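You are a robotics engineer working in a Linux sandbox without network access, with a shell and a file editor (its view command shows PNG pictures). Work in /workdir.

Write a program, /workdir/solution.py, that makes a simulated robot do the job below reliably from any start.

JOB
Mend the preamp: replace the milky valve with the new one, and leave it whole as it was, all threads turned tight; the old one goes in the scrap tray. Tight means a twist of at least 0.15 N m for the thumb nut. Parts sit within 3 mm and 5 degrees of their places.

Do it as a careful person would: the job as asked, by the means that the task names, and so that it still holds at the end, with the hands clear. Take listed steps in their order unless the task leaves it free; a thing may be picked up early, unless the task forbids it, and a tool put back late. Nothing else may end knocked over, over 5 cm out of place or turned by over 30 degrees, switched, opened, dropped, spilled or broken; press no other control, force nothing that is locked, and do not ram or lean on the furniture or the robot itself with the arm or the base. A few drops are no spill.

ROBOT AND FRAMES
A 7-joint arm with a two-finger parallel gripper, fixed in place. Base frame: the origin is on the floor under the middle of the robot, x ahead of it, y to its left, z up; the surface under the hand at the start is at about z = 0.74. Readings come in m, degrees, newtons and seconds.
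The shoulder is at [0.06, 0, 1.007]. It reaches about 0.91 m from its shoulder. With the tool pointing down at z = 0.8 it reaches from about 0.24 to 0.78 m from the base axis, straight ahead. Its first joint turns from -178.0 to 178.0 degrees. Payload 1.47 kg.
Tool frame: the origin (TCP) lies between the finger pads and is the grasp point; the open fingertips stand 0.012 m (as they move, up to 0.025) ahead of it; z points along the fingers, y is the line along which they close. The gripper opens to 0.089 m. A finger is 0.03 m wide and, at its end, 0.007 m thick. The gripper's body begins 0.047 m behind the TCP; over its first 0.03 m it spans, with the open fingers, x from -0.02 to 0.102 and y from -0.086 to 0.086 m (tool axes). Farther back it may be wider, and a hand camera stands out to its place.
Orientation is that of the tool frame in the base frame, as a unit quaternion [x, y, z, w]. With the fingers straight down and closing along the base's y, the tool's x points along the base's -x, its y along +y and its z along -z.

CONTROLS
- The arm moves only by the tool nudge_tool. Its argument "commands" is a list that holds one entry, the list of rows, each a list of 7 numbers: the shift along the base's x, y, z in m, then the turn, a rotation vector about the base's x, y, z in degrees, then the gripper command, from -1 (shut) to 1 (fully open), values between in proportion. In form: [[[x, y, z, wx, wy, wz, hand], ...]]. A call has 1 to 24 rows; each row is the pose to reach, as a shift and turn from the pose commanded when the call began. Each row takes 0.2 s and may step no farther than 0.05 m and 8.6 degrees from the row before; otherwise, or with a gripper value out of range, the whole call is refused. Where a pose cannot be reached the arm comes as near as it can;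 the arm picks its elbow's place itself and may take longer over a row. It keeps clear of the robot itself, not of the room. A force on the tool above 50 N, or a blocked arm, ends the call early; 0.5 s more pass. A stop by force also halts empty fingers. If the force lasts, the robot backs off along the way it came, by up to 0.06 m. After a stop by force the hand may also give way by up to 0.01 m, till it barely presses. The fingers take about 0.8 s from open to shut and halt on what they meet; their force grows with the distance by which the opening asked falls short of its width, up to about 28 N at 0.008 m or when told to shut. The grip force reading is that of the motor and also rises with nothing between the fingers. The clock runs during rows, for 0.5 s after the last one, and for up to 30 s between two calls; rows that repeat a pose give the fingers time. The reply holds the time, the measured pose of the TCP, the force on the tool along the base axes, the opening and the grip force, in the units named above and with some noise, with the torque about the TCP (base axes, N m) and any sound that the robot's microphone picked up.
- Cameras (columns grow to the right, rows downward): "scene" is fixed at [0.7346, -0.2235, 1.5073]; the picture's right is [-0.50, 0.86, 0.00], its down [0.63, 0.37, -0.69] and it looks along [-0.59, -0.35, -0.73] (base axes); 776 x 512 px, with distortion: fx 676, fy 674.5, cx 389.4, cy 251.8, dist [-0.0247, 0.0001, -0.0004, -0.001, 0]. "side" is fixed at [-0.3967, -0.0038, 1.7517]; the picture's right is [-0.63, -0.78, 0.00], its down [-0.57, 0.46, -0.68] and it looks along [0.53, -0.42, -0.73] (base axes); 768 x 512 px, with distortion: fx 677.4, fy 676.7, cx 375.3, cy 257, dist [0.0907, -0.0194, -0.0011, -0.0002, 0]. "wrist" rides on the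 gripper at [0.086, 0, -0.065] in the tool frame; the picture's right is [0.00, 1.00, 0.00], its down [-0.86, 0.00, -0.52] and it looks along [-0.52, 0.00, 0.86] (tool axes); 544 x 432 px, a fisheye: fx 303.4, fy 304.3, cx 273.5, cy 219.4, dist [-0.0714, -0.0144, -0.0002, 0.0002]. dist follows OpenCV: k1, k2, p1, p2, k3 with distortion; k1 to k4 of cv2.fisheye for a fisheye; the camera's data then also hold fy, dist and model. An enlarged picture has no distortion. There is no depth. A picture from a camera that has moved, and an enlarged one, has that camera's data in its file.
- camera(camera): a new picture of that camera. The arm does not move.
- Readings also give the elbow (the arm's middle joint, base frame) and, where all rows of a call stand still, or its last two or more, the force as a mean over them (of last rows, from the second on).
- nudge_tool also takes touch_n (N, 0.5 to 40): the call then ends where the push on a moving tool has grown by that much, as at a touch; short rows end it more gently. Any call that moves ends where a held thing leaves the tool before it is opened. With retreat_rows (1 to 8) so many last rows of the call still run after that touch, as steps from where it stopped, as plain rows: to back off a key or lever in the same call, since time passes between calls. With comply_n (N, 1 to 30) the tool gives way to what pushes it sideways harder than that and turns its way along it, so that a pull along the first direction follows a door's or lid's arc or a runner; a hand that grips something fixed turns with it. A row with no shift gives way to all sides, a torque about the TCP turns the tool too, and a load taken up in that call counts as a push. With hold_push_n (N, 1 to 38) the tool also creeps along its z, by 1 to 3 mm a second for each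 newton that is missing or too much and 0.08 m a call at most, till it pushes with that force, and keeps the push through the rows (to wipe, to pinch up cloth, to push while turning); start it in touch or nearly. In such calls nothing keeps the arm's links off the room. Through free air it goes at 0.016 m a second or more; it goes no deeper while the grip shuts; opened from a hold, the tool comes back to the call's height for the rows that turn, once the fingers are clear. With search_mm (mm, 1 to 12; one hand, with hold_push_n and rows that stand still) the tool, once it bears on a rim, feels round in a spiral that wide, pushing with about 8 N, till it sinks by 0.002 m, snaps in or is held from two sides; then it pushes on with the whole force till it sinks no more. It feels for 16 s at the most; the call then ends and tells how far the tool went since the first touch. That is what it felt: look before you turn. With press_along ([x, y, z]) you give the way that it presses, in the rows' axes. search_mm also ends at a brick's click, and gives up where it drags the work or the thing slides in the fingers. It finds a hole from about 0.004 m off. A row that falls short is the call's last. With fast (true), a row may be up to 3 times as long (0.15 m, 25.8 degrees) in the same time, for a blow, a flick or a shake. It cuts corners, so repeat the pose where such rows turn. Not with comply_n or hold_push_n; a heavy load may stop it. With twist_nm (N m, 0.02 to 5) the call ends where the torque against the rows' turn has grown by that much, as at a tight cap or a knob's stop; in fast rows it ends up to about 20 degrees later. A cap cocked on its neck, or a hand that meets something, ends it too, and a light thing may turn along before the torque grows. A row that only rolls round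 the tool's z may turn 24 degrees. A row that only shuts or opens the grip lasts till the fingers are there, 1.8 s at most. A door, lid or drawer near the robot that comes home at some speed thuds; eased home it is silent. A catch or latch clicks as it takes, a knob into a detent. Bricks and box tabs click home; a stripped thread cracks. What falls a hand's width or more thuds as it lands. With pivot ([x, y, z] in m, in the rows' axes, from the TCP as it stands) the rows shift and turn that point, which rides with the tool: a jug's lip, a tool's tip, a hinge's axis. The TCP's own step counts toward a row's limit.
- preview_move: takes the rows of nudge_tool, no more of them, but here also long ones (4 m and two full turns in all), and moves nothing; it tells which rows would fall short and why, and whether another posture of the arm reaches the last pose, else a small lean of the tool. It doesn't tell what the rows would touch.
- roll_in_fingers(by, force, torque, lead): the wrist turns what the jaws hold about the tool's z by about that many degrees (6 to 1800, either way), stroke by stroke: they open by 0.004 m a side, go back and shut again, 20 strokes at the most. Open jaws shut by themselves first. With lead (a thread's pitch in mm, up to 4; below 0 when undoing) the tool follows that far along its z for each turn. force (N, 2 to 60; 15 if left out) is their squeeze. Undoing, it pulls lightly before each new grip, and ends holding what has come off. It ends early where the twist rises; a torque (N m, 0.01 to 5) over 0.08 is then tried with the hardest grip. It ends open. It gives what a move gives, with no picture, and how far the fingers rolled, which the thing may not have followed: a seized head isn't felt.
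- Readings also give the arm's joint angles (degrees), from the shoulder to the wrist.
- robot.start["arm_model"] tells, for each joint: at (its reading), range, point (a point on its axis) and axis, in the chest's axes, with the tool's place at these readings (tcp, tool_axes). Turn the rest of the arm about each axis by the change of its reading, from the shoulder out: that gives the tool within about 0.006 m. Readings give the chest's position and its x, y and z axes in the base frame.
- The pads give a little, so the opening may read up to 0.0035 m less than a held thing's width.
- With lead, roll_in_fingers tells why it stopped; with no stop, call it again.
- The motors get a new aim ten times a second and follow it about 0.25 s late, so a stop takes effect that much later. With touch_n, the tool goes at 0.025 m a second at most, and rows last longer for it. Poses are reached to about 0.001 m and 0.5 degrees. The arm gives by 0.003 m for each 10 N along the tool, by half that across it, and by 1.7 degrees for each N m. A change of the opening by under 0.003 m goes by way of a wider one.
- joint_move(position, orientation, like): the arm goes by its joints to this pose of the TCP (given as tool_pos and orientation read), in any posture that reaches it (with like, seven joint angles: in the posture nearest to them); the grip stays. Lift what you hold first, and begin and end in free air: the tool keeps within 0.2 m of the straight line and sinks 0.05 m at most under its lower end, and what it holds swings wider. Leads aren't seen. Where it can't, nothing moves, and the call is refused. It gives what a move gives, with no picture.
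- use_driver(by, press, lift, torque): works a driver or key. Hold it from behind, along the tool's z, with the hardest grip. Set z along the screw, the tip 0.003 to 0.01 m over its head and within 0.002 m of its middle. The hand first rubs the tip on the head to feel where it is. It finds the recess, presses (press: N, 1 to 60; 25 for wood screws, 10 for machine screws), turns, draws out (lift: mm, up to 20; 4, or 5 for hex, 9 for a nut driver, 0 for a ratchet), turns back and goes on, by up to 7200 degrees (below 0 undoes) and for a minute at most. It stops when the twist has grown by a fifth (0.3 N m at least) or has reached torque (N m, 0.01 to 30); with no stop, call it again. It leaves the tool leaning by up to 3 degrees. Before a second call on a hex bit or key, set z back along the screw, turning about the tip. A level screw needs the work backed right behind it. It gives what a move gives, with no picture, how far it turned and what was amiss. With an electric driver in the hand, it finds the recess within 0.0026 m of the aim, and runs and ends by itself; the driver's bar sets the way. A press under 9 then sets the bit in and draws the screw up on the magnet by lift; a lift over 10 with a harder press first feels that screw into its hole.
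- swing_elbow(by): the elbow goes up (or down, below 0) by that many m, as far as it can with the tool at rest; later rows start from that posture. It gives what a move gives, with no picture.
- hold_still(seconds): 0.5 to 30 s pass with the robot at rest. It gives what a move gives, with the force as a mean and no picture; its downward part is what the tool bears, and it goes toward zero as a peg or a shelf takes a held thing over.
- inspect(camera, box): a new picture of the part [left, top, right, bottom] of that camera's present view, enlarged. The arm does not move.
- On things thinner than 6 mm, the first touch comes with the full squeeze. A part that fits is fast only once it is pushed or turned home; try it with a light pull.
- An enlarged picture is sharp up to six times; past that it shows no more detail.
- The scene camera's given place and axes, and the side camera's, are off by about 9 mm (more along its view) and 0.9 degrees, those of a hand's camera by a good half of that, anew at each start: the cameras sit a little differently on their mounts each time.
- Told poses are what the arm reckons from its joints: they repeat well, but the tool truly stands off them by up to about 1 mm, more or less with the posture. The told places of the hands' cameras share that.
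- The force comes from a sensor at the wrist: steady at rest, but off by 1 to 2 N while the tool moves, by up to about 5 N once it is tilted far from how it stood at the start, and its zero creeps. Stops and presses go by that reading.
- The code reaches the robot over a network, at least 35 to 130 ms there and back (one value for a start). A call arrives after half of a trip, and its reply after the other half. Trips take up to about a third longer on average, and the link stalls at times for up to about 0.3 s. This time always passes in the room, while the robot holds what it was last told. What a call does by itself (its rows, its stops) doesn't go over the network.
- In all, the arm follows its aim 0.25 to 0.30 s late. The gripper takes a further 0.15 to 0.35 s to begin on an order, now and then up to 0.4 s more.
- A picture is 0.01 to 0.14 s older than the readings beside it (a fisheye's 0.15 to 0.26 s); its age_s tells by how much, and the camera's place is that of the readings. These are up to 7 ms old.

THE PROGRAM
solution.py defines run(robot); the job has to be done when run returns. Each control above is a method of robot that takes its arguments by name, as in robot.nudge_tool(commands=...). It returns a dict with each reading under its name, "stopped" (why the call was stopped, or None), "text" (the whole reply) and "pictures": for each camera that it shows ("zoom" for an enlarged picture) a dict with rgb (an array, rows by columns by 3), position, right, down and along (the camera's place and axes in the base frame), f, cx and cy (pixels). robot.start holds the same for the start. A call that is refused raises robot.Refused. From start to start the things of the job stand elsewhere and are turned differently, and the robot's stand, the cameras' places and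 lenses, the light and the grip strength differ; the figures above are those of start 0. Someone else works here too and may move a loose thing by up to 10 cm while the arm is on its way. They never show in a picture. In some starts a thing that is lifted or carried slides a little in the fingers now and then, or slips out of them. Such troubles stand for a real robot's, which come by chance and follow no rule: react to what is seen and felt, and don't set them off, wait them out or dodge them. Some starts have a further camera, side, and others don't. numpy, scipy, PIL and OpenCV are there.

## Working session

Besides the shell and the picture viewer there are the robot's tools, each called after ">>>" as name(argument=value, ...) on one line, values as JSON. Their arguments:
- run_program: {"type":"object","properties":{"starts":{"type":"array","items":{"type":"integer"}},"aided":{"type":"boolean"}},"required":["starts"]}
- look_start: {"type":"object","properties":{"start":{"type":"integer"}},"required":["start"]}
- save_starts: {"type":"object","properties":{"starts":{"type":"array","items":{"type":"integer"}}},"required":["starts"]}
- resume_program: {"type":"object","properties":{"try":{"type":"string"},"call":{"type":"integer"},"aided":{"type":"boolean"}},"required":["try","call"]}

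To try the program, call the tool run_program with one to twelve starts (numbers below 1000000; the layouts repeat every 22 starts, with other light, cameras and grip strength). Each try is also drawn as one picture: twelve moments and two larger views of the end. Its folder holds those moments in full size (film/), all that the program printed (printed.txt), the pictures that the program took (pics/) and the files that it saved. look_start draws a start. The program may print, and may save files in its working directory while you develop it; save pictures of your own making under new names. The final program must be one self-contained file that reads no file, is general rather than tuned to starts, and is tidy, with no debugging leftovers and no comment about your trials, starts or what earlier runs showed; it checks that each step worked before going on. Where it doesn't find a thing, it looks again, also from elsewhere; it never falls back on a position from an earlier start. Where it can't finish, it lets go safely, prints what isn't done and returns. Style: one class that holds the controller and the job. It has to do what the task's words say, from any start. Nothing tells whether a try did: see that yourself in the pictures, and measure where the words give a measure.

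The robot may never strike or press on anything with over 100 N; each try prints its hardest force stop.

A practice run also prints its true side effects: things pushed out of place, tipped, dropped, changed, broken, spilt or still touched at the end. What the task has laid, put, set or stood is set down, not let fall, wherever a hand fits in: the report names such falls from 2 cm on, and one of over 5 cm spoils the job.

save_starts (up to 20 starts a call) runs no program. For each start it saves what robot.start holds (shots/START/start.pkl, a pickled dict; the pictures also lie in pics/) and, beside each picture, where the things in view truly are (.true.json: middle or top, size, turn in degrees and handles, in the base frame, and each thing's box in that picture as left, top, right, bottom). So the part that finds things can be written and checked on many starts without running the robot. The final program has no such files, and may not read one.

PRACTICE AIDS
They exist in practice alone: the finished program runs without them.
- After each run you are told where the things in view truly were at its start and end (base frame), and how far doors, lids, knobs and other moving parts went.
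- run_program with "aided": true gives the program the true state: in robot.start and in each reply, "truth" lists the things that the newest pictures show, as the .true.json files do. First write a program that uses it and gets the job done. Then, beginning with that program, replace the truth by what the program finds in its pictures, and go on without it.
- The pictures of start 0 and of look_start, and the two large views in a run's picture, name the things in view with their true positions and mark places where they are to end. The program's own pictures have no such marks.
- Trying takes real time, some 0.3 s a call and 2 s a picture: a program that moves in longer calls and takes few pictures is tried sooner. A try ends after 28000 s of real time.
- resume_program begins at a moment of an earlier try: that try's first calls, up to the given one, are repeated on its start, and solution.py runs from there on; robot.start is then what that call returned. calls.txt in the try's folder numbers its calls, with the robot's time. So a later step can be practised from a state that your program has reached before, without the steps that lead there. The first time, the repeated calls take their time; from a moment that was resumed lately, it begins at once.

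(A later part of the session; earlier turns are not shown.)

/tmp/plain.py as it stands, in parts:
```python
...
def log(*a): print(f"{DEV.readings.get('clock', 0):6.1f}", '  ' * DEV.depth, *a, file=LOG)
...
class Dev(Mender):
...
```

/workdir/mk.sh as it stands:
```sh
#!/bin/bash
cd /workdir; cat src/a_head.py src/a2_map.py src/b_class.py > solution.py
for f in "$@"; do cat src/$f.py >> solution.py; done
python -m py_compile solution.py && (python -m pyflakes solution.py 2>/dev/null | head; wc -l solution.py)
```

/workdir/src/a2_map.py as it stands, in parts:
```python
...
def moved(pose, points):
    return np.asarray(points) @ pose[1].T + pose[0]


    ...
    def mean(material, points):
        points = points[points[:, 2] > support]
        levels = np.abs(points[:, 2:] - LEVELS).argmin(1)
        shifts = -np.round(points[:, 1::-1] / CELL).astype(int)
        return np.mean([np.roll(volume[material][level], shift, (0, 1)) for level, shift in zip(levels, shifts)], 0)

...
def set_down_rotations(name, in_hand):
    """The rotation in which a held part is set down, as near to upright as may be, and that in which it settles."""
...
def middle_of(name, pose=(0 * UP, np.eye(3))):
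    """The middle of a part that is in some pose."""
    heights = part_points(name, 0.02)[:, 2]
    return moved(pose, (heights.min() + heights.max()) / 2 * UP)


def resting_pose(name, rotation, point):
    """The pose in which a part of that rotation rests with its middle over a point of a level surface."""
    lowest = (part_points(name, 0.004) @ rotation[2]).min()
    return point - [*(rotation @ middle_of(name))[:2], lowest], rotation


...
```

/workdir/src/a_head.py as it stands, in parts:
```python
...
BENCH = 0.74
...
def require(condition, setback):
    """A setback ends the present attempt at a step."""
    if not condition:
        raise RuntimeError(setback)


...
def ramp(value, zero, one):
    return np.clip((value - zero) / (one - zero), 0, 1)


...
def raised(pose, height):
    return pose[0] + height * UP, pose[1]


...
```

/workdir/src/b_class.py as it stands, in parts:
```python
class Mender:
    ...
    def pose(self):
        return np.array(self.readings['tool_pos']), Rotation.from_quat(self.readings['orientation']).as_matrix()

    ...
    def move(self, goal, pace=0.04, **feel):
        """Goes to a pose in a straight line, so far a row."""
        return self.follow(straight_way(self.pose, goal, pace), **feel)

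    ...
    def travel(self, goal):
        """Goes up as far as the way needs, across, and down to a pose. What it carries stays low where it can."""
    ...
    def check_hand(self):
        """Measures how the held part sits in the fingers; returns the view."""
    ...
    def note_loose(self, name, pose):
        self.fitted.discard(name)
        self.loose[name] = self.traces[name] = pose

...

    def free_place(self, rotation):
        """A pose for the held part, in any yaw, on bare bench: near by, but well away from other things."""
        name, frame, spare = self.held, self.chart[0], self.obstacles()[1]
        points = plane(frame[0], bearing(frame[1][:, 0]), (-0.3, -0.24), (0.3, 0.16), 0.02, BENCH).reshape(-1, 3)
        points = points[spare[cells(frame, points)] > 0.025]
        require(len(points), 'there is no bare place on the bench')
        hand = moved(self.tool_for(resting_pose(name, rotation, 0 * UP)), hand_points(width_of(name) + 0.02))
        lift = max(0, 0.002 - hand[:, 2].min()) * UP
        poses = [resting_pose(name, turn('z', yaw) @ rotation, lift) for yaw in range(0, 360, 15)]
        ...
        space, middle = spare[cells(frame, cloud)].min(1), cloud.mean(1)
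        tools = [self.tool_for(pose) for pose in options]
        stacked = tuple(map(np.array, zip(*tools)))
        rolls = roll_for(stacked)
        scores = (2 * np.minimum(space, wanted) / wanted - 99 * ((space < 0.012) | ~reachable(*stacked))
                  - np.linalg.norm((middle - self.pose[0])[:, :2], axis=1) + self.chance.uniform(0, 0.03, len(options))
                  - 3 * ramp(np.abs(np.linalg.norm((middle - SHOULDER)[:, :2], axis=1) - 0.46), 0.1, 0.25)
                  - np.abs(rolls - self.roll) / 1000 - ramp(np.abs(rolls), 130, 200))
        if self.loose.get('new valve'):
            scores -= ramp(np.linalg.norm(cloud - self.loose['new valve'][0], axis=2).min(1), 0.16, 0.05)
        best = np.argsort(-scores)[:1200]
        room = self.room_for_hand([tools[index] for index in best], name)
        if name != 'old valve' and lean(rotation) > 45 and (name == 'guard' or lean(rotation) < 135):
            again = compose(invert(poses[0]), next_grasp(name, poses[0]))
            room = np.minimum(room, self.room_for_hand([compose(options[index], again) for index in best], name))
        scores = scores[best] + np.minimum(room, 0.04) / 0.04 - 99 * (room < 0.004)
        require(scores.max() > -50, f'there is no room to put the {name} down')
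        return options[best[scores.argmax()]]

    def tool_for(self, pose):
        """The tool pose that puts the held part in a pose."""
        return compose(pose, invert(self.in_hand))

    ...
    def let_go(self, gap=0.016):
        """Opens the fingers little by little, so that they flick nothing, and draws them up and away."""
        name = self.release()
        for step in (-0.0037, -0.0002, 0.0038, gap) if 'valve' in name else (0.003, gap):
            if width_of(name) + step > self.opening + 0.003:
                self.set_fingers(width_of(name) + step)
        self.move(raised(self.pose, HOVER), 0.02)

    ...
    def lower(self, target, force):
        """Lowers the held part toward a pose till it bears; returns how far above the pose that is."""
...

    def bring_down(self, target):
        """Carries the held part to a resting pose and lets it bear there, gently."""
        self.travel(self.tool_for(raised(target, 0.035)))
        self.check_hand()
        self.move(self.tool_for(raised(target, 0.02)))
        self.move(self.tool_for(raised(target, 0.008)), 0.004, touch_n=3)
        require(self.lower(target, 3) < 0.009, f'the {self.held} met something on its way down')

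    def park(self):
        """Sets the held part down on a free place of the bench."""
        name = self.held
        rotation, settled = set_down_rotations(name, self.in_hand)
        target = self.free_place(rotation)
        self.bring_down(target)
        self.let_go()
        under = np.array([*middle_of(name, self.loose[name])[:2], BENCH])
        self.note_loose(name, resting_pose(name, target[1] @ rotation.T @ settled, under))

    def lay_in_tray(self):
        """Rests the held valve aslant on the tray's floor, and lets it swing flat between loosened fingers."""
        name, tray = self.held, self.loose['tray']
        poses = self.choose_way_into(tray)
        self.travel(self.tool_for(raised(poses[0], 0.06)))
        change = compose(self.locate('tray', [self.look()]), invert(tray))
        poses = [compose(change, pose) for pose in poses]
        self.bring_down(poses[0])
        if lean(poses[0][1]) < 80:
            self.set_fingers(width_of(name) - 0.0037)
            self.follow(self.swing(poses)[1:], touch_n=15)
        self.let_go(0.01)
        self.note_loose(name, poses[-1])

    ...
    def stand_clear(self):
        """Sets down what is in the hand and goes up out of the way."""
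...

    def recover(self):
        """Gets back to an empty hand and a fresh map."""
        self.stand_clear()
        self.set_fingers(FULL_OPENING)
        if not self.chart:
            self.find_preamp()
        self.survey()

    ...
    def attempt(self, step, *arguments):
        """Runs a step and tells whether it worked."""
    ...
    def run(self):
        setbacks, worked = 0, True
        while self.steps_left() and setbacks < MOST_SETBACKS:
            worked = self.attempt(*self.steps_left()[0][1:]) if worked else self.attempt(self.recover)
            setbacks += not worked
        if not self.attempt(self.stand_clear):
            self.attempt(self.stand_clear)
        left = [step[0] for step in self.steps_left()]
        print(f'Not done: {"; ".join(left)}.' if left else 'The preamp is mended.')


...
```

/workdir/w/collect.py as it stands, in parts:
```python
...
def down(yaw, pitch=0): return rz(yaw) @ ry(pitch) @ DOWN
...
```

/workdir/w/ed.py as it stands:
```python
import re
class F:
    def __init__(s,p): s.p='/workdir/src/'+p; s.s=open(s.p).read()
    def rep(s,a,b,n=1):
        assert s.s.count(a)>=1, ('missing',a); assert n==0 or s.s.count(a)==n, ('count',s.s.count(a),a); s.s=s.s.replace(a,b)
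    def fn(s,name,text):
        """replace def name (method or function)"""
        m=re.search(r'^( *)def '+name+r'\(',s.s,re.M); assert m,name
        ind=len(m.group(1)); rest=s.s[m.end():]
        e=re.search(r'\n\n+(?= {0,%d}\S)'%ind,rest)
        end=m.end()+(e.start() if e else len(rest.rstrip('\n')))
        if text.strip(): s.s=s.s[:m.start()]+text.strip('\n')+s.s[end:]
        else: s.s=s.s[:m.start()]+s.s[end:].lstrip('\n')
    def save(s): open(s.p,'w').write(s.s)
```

View /tmp/a.png

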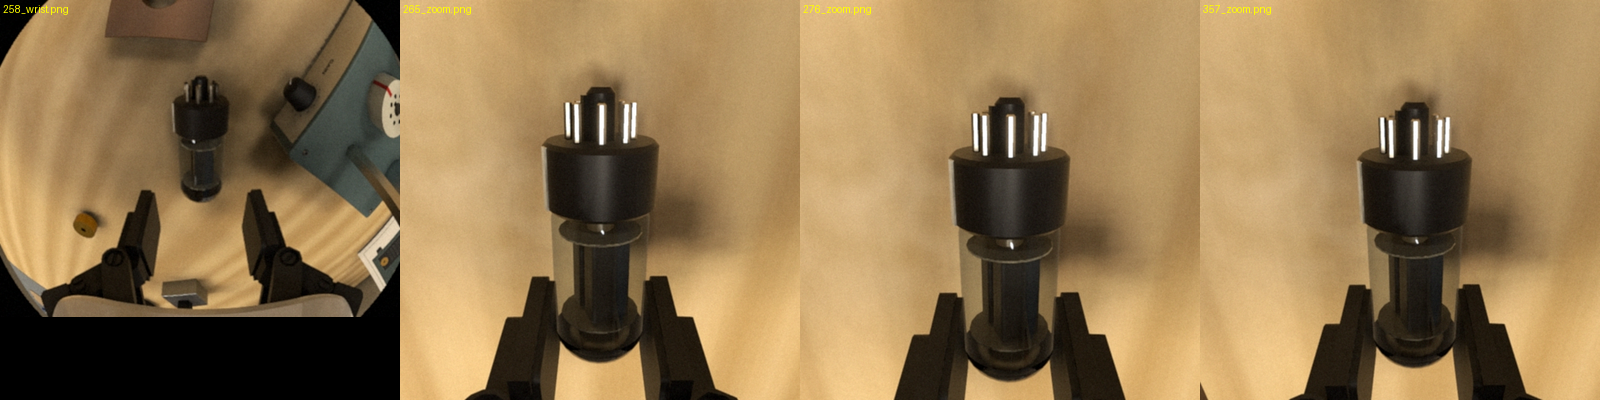

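```bash
cd /workdir && cat w/res.py; grep -n "bring_down\|free_place" src/b_class.py; grep -n "^def raised" -A3 src/a_head.py; grep -n "^def ramp" -A4 src/a_head.py; python - <<'E'
import sys; sys.path.insert(0,'w')
from ed import *
f=F('b_class.py')
f.rep("def free_place(self, rotation):","def free_place(self, rotation, shunned=None):")
f.rep("""        if self.loose.get('new valve'):
            scores -= ramp(np.linalg.norm(cloud - self.loose['new valve'][0], axis=2).min(1), 0.16, 0.05)
""","""        if self.loose.get('new valve'):
            scores -= ramp(np.linalg.norm(cloud - self.loose['new valve'][0], axis=2).min(1), 0.16, 0.05)
        if shunned:
            scores -= 3 * ramp(np.linalg.norm(middle - moved(shunned, shape).mean(0), axis=1), 0.12, 0.05)
""")
f.fn('bring_down','''
    def bring_down(self, target):
        """Carries the held part to a resting pose and lets it bear, gently; tells whether it got that far down."""
        self.travel(self.tool_for(raised(target, 0.035)))
        self.check_hand()
        self.move(self.tool_for(raised(target, 0.02)))
        self.move(self.tool_for(raised(target, 0.008)), 0.004, touch_n=3)
        return self.lower(target, 3) < 0.009
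''')
f.fn('park','''
    def park(self):
        """Sets the held part down on a free place of the bench.

        Where it bears too early, another place is taken; if it does so there too, it hangs low in the fingers.
        """
        name = self.held
        rotation, settled = set_down_rotations(name, self.in_hand)
        target = self.free_place(rotation)
        if not self.bring_down(target):
            self.move(raised(self.pose, 0.025), 0.01)
            target = self.free_place(rotation, target)
            self.bring_down(target)
        self.let_go()
        under = np.array([*middle_of(name, self.loose[name])[:2], BENCH])
        self.note_loose(name, resting_pose(name, target[1] @ rotation.T @ settled, under))
''')
f.rep("""        self.bring_down(poses[0])
""","""        require(self.bring_down(poses[0]), f'the {name} met something on its way down')
""")
f.rep('''    def recover(self):
''','''    def give_up(self):
        """Lowers what is still in the hand till it bears, lets it go and goes up out of the way."""
        if self.held:
            self.move(raised(self.pose, BENCH - self.pose[0][2]), 0.005, touch_n=3)
            self.let_go()
        self.stand_clear()

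    def recover(self):
''')
f.rep("""        if not self.attempt(self.stand_clear):
            self.attempt(self.stand_clear)
""","""        for step in (self.stand_clear, self.stand_clear, self.give_up):
            if self.attempt(step):
                break
""")
f.save()
E
./mk.sh
```

```text
import sys,base64,zlib,pickle,re,os
d=f'/workdir/runs/{sys.argv[1]}'; n=int(sys.argv[2]); st=pickle.load(open(f'{d}/state{n}.pkl','rb'))
if 'first_chart' not in st and st['chart']:
    first=int(re.search(r'== take_off_nut left nut call (\d+)',open(d+'/log.txt').read()).group(1))
    st['first_chart']=pickle.load(open(f'{d}/state{first}.pkl','rb'))['chart']; st.setdefault('mistakes',[])
st.setdefault('felt',{n:__import__('numpy').zeros(3) for n in ('left nut','right nut')})
st.setdefault('traces',{k:v for k,v in st['loose'].items() if v})
for k in ('truths','all_truth'): st.pop(k,None)
b=base64.b64encode(zlib.compress(pickle.dumps(st))).decode()
open('/workdir/solution.py','a').write(f'\nSTATE = ({n}, "{b}")\nRECOVER_FIRST = {len(sys.argv)>3}\n')
447:    def free_place(self, rotation):
589:    def bring_down(self, target):
601:        target = self.free_place(rotation)
602:        self.bring_down(target)
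614:        self.bring_down(poses[0])
121:def raised(pose, height):
122-    return pose[0] + height * UP, pose[1]
123-
124-
100:def ramp(value, zero, one):
101-    return np.clip((value - zero) / (one - zero), 0, 1)
102-
103-
104-def tool_down(heading, pitch=0.0):
1936 solution.py
```

```bash
cd /workdir && ./mk.sh z_dev && python w/res.py 057_start287 229 r
```

```text
2052 solution.py
```

>>> resume_program(try="057_start287", call=229)

```text
start 287: the program ran to its end; ended at 1096 s after 419 calls; force stops 0; side effects: none; picture: runs/058_start287/film.png
truly, at the start (base frame, m): valve guard middle [0.566, -0.291, 0.859], turned -135.0 degrees; thumb nut middle [0.614, -0.243, 0.892], turned -135.0 degrees; thumb nut middle [0.518, -0.339, 0.892], turned -135.0 degrees; valve middle [0.585, -0.272, 0.828], turned -135.0 degrees; new valve middle [0.43, -0.33, 0.755], turned 158.0 degrees; milky valve middle [0.548, -0.309, 0.828], turned -135.0 degrees; scrap tray top [0.716, -0.174, 0.744], turned -162.0 degrees; pop shield middle [0.357, -0.541, 0.869], turned -85.0 degrees; stand stem middle [0.272, -0.499, 0.78], turned -135.0 degrees
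truly, at the end (base frame, m): valve guard middle [0.566, -0.291, 0.859], turned -135.0 degrees; thumb nut middle [0.614, -0.242, 0.892], turned -67.0 degrees; thumb nut middle [0.518, -0.339, 0.892], turned -152.0 degrees; valve middle [0.584, -0.272, 0.828], turned -135.0 degrees; new valve middle [0.548, -0.309, 0.828], turned -135.0 degrees; milky valve middle [0.713, -0.172, 0.759], turned 9.0 degrees; scrap tray top [0.717, -0.174, 0.744], turned -162.0 degrees; pop shield middle [0.357, -0.541, 0.869], turned -85.0 degrees; valve preamp middle [0.583, -0.307, 0.817], turned -135.0 degrees; preamp gain knob middle [0.49, -0.306, 0.764], turned to -140.0 degrees (shut -140.0, open 140.0); valve holder middle [0.433, -0.232, 0.751], turned -109.0 degrees
truly, parts that move: preamp gain knob turns from -140 (shut) to 140 (open) degrees: -140 at the start, -140 to -140 on the way, -140 at the end; red power switch turns from -14 (shut) to 14 (open) degrees: -14 at the start, -14 to -14 on the way, -14 at the end; desktop synth cutoff knob turns from -140 (shut) to 140 (open) degrees: 75 at the start, 75 to 75 on the way, 75 at the end; desktop synth volume knob turns from -140 (shut) to 140 (open) degrees: -60 at the start, -60 to -60 on the way, -60 at the end
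Setback: the new valve is not where it was thought to be.
The preamp is mended.
clock 1096.3 real 741 looks 103
```

```bash
cd /workdir && cp cand_053.py solution.py; grep -v "fit \|fit_preamp\|twist\|wind\|  ! " runs/058_start287/log.txt | cut -c1-170 | head -60; echo; grep -B12 -A3 "SETBACK" runs/057_start295/log.txt | cut -c1-200
```

```text
 410.4  == recover call 229
 414.8  draw_up True 14.5 [-0.31, 0.23, -0.5]
 416.7  place new valve (257.5,-240.2,757.6) h 0 room 84 arm [   0.3     5.59   27.33 -124.2 ]
 419.9  in hand new valve change (0.4,-0.2,-0.9) at (299.0,-239.7,792.1) lean 92.1
 424.9  lower gap 13.7 push 1.8
 426.4  place new valve (139.0,-251.2,757.6) h 15 room 70 arm [   0.26    4.79   24.99 -119.25]
 428.4  in hand new valve change (-0.1,-0.1,1.3) at (180.2,-241.1,790.1) lean 90.8
 433.4  lower gap 12.2 push 1.0
 433.4  let go at [ 0.2556 -0.2741  0.7831] F [-0.3, -0.3, 1.0] grip 28.0 0.0284
 475.2  chart tray at (-188.0,20.0,754.0) lean 0.0
 475.2  chart left nut at (-120.0,-120.0,748.0) lean 0.0
 475.2  chart right nut at (260.0,-120.0,748.0) lean 0.0
 475.2  chart guard at (-120.0,-216.0,764.5) lean 0.0
 475.2  chart old valve at (-192.0,20.0,756.5) lean 91.5
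 475.2  chart new valve at (176.0,-232.0,756.5) lean 91.5
 475.2  preamp at (0.0,0.0,859.5) lean 0.0 mount (-0.4,2.6,-5.3)
 475.2  == fit_new_valve call 274
 489.3  located new valve at (182.1,-235.8,756.1) lean 91.5
 489.3  grasp new valve h 15 lean 50 room 40 arm [   0.39   35.55   70.94 -159.64]
 501.9  located new valve at (183.6,-234.9,755.9) lean 91.5
 501.9  grasp new valve h 15 lean 60 room 24 arm [   0.43   35.81   81.13 -162.2 ]
 505.1  located new valve at (183.9,-234.6,755.7) lean 91.5
 510.6  place new valve (220.0,-20.0,740.0) h 45 room 42 arm [  0.4   67.31  21.68 -77.75]
 516.5  in hand new valve change (1.1,0.6,0.0) at (219.2,-19.3,817.7) lean 1.1
 522.6  lower gap 1.6 push 0.9
 522.6  let go at [ 0.3947 -0.4185  0.8077] F [0.7, 0.5, 0.9] grip 27.6 0.0287
 542.5  located new valve at (190.7,-62.8,764.1) lean 70.9
 542.5  grasp new valve h 47 lean 20 room 20 arm [   0.38   43.09   18.79 -100.18]
 549.3  located new valve at (188.9,-66.9,763.8) lean 70.9
 549.3  grasp new valve h 50 lean 10 room 38 arm [   0.39   14.52   24.2  -130.85]
 552.8  located new valve at (188.9,-70.1,763.8) lean 70.9
 552.8  grasp new valve h 55 lean 20 room 23 arm [   0.36   44.56   14.27 -107.5 ]
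 557.2  located new valve at (190.3,-69.3,763.8) lean 70.9
 562.8  place new valve (160.0,-120.0,740.0) h -15 room 41 arm [   0.39   61.43   60.65 -146.57]
 568.9  in hand new valve change (-3.5,1.7,-2.4) at (161.2,-118.0,817.7) lean 4.3
 573.9  lower gap 0.1 push 0.6
 573.9  let go at [ 0.3507 -0.3263  0.7919] F [-0.5, -0.1, 0.6] grip 28.0 0.0281
 590.6  SETBACK RuntimeError('the new valve is not where it was thought to be') ['fit_new_valve', 'fetch_new_valve', 'examine', 'locate', 'locate'] call 338 view 56
 590.6  == recover call 338
 624.6  chart tray at (-188.0,20.0,754.0) lean 0.0
 624.6  chart left nut at (-120.0,-120.0,748.0) lean 0.0
 624.6  chart right nut at (260.0,-120.0,748.0) lean 0.0
 624.6  chart guard at (-120.0,-216.0,764.5) lean 0.0
 624.6  chart old valve at (-192.0,20.0,756.5) lean 91.5
 624.6  chart new valve at (156.0,28.0,756.5) lean 91.5
 624.6  preamp at (0.0,0.0,859.5) lean 0.0 mount (-0.4,2.6,-5.3)
 624.6  == fit_new_valve call 360
 642.2  located new valve at (160.3,29.8,757.6) lean 92.0
 642.2  grasp new valve h 171 lean 0 room 23 arm [ 0.52  0.   44.6  98.68]
 646.8  located new valve at (160.5,30.2,756.9) lean 92.0
 646.8  grasp new valve h 171 lean 0 room 25 arm [ 0.52  0.   44.57 98.48]
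 649.9  located new valve at (160.5,30.6,756.3) lean 92.0
 655.4  place new valve (258.9,-250.9,757.6) h 15 room 69 arm [   0.28    0.66   23.79 -129.24]
 665.8  in hand new valve change (-1.5,-0.5,0.6) at (301.8,-239.7,791.6) lean 91.2
 670.7  lower gap -0.1 push 0.6
 670.7  let go at [ 0.1838 -0.3337  0.7694] F [-0.1, 0.2, 0.6] grip 28.2 0.0316
 683.9  located new valve at (299.5,-238.0,755.7) lean 91.5
 683.9  grasp new valve h 16 lean 50 room 71 arm [   0.47   24.25   80.97 -162.18]
 690.9  located new valve at (300.7,-237.2,755.5) lean 91.5
 690.9  grasp new valve h 17 lean 50 room 71 arm [   0.47   23.85   81.35 -162.34]

 457.2  fit guard v41 q0.26 moved (-0.8,0.8,-0.2)
 457.2  fit guard v41 q0.18 moved (-1.3,1.3,-0.8)
 457.2  fit guard v41 q0.19 moved (-2.0,1.8,-3.1)
 457.2  fit guard v41 q0.21 moved (-2.1,2.8,-1.9)
 457.2  fit guard v41 q0.25 moved (-2.7,2.5,-0.7)
 457.2  in hand guard change (0.0,0.3,-0.4) at (-0.0,-0.7,938.9) lean 0.3
 461.5  ! 270 {'touch_n': 5} z 0.9012 F [-0.1, -0.2, -0.8] stopped in row 5: the force on the tool changed by as much as was asked; the commanded pose now lies on the row's line, as far along as the t
 463.1  ! 271 {'touch_n': 5} z 0.9007 F [-0.9, -1.1, 0.4] stopped in row 4: the force on the tool changed by as much as was asked; the commanded pose now lies on the row's line, as far along as the to
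 464.4  lower gap 12.6 push 0.4
 464.4  ! 272 {'hold_push_n': 5, 'search_mm': 4} z 0.8882 F [2.0, 1.2, 4.0] the tool went since the first touch: [-0.0012, -0.0014, -0.0005]
 482.8  let go at [0.5369 0.3886 0.8882] F [2.0, 1.2, 4.0] grip 27.8 0.052
 487.7  fit guard v42 q0.94 moved (-1.0,-1.8,0.7)
 487.7  SETBACK RuntimeError('the guard is not home') ['refit_guard', 'require'] call 276 view 42
 487.7  == recover call 276
 522.4  fit_preamp v51 q0.60 stray 3.5
 522.4  fit_preamp v51 q0.57 stray 3.5
```

```bash
cd /workdir && python - <<'E'
import re,glob,numpy as np
for d in sorted(glob.glob('runs/057_start*'))+['runs/054_start281']:
    t=open(d+'/log.txt').read()
    F=[np.hypot(float(a),float(b)) for a,b in re.findall(r'(?:wind|twist) \S+ (?:z \S+ )?F \[(\S+), (\S+),',t)]
    tight=re.findall(r'tighten ([\d.]+)',t)
    print(d[-3:], 'n',len(F),'median %.1f p95 %.1f max %.1f'%(np.median(F),np.percentile(F,95),max(F)),'tight',tight,'searches',t.count('search_mm'))
E
```

```text
284 n 104 median 0.6 p95 2.8 max 3.9 tight ['0.255', '0.300'] searches 0
285 n 104 median 0.6 p95 2.4 max 3.8 tight ['0.265', '0.250'] searches 0
286 n 104 median 0.5 p95 2.9 max 3.7 tight ['0.240', '0.270'] searches 0
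287 n 50 median 0.5 p95 2.7 max 3.6 tight [] searches 0
288 n 108 median 0.6 p95 2.9 max 3.8 tight ['0.215', '0.310'] searches 0
289 n 104 median 0.5 p95 3.1 max 4.5 tight ['0.280', '0.260'] searches 1
290 n 106 median 0.6 p95 2.5 max 4.0 tight ['0.250', '0.330'] searches 0
291 n 104 median 0.9 p95 2.7 max 3.7 tight ['0.275', '0.315'] searches 0
292 n 106 median 0.9 p95 3.1 max 3.7 tight ['0.335', '0.250'] searches 0
293 n 104 median 0.6 p95 2.7 max 3.5 tight ['0.255', '0.275'] searches 0
294 n 104 median 0.8 p95 2.7 max 3.7 tight ['0.320', '0.240'] searches 0
295 n 104 median 0.6 p95 2.8 max 3.5 tight ['0.290', '0.250'] searches 1
281 n 109 median 1.1 p95 3.7 max 5.9 tight ['0.080', '0.295', '0.240'] searches 0
```

```bash
cd /workdir && ./mk.sh z_dev && python w/res.py 057_start287 229 && cat >> solution.py <<'E'
def only(s):
    s.move(raised(s.pose, 0.07), 0.02); print(s.attempt(s.give_up), s.held, s.pose[0], s.readings['opening'])
Dev.run = only
E
grep -v "fit \|fit_preamp\|twist\|wind\|  ! " runs/058_start287/log.txt | cut -c1-150 | sed -n '61,200p' | grep "==\|let go\|lower\|tighten\|SETBACK\|place"
```

```text
2052 solution.py
 699.8  place new valve (300.0,-240.0,740.0) h -15 room 68 arm [  0.32  52.41  54.05 -35.2 ]
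 711.6  lower gap 1.3 push 0.4
 711.6  let go at [ 0.1962 -0.3252  0.8028] F [0.5, 0.7, 0.4] grip 28.5 0.0287
 762.4  lower gap -0.7 push 1.0
 762.4  let go at [ 0.5468 -0.3087  0.8553] F [0.3, 0.6, 1.0] grip 28.1 0.0284
 796.9  lower gap 0.1 push 1.2
 796.9  let go at [ 0.5469 -0.309   0.8552] F [-0.5, 0.3, 1.2] grip 28.0 0.0284
 807.5  == refit_guard call 475
 836.3  lower gap 0.6 push 0.1
 836.3  let go at [ 0.5655 -0.2916  0.8875] F [-0.3, 0.7, 0.1] grip 28.3 0.052
 840.7  == refit_nut left nut call 497
 866.2  lower gap -1.4 push 0.4
 959.2  tighten 0.145 grip 27.7 [0.01, 0.1, 0.16, 0.11, 0.09, 0.0, 0.02, 0.13, 0.09, 0.01, 0.01, 0.13, 0.08, -0.01]
 973.2  tighten 0.260 grip 27.7 [0.01, 0.01, 0.19, 0.22, 0.27]
 976.3  == refit_nut right nut call 581
1002.8  lower gap -1.4 push 0.5
1090.2  tighten 0.305 grip 28.5 [0.02, 0.09, 0.07, 0.03, 0.11, 0.16, 0.19, 0.18, 0.22, 0.32]
1093.0  == stand_clear call 646
```

>>> resume_program(try="057_start287", call=229)

```text
start 287: the program ran to its end; ended at 427 s after 9 calls; force stops 0; side effects: none; picture: runs/059_start287/film.png
truly, at the start (base frame, m): valve guard middle [0.566, -0.291, 0.859], turned -135.0 degrees; thumb nut middle [0.614, -0.243, 0.892], turned -135.0 degrees; thumb nut middle [0.518, -0.339, 0.892], turned -135.0 degrees; valve middle [0.585, -0.272, 0.828], turned -135.0 degrees; new valve middle [0.43, -0.33, 0.755], turned 158.0 degrees; milky valve middle [0.548, -0.309, 0.828], turned -135.0 degrees; scrap tray top [0.716, -0.174, 0.744], turned -162.0 degrees; pop shield middle [0.357, -0.541, 0.869], turned -85.0 degrees; stand stem middle [0.272, -0.499, 0.78], turned -135.0 degrees
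truly, at the end (base frame, m): valve guard middle [0.496, -0.049, 0.764], turned -120.0 degrees; thumb nut middle [0.567, -0.121, 0.748], turned -74.0 degrees; thumb nut middle [0.298, -0.389, 0.748], turned -105.0 degrees; valve middle [0.585, -0.272, 0.828], turned -135.0 degrees; new valve middle [0.182, -0.334, 0.755], turned -33.0 degrees; milky valve middle [0.713, -0.172, 0.759], turned 9.0 degrees; scrap tray top [0.717, -0.174, 0.744], turned -162.0 degrees; pop shield middle [0.357, -0.541, 0.869], turned -85.0 degrees; stand stem middle [0.272, -0.499, 0.78], turned -135.0 degrees
truly, parts that move: preamp gain knob turns from -140 (shut) to 140 (open) degrees: -140 at the start, -140 to -140 on the way, -140 at the end
True None [ 0.1654 -0.3537  1.1597] 0.0452
clock 427.1 real 10 looks 32
```

```bash
cd /workdir && cut -c1-160 runs/059_start287/log.txt; ./mk.sh && cp solution.py cand_060.py && rm -rf src_bak_060 && cp -r src src_bak_060; diff cand_053.py solution.py; awk 'length>120' solution.py | wc -l
```

```text
 412.1  == give_up call 230
 412.1  ! 231 {'touch_n': 3} z 0.7833 F [-0.1, 0.0, 0.1] stopped in row 16: the force on the tool changed by as much as was asked; the commanded pose now lies o
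 415.9  let go at [ 0.1648 -0.353   0.7833] F [-0.1, 0.0, 0.1] grip 27.6 0.0284
1936 solution.py
23d22
< GIVE = 0.0002               # of the hand to the side, for each N
979a979
>         self.aim = self.pose[0]                 # where the TCP stands when nothing pushes it aside
1027a1028
>         self.aim = self.pose[0] if self.readings['stopped'] or 'search_mm' in feel else self.aim + rows[-1][0]
1048c1049,1050
<         require(feel or np.linalg.norm(self.pose[0] - poses[-1][0]) < 0.01, 'the arm fell short')
---
>         self.aim = self.pose[0]
>         require(feel or np.linalg.norm(self.aim - poses[-1][0]) < 0.01, 'the arm fell short')
1414c1416
<     def free_place(self, rotation):
---
>     def free_place(self, rotation, shunned=None):
1435a1438,1439
>         if shunned:
>             scores -= 3 * ramp(np.linalg.norm(middle - moved(shunned, shape).mean(0), axis=1), 0.12, 0.05)
1557c1561
<         """Carries the held part to a resting pose and lets it bear there, gently."""
---
>         """Carries the held part to a resting pose and lets it bear, gently; tells whether it got that far down."""
1562c1566
<         require(self.lower(target, 3) < 0.009, f'the {self.held} met something on its way down')
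---
>         return self.lower(target, 3) < 0.009
1565c1569,1572
<         """Sets the held part down on a free place of the bench."""
---
>         """Sets the held part down on a free place of the bench.
> 
>         Where it bears too early, another place is taken; if it does so there too, it hangs low in the fingers.
>         """
1569c1576,1579
<         self.bring_down(target)
---
>         if not self.bring_down(target):
>             self.move(raised(self.pose, 0.025), 0.01)
>             target = self.free_place(rotation, target)
>             self.bring_down(target)
1581c1591
<         self.bring_down(poses[0])
---
>         require(self.bring_down(poses[0]), f'the {name} met something on its way down')
1612c1622
<         The sideways push in the new grip tells where the stud really is.
---
>         The new grip draws the hand to where the stud really is.
1615,1617c1625,1627
<         idle = self.readings['moment'][2]
<         self.twist(self.roll - roll, np.array([*self.nut_grasp(name, roll)[0][:2], height]) - self.pose[0])
<         idle, free = (idle + self.readings['moment'][2]) / 2, self.readings['ft_force']
---
>         idle, place = self.readings['moment'][2], np.array([*self.nut_grasp(name, roll)[0][:2], height])
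>         self.twist(self.roll - roll, place - self.aim)
>         idle, self.aim = (idle + self.readings['moment'][2]) / 2, self.pose[0]
1621c1631
<         self.felt[name] = self.felt[name] + GIVE * (np.subtract(self.readings['ft_force'], free) @ across) * across
---
>         self.felt[name] = self.felt[name] + ((self.pose[0] - place) @ across) * across
1828a1839
>         self.felt[name] = (compose(self.pose, self.in_hand)[0] - self.seat(name)[0]) * [1, 1, 0]
1872a1884,1890
>     def give_up(self):
>         """Lowers what is still in the hand till it bears, lets it go and goes up out of the way."""
>         if self.held:
>             self.move(raised(self.pose, BENCH - self.pose[0][2]), 0.005, touch_n=3)
>             self.let_go()
>         self.stand_clear()
> 
1910,1911c1928,1930
<         if not self.attempt(self.stand_clear):
<             self.attempt(self.stand_clear)
---
>         for step in (self.stand_clear, self.stand_clear, self.give_up):
>             if self.attempt(step):
>                 break
0
```

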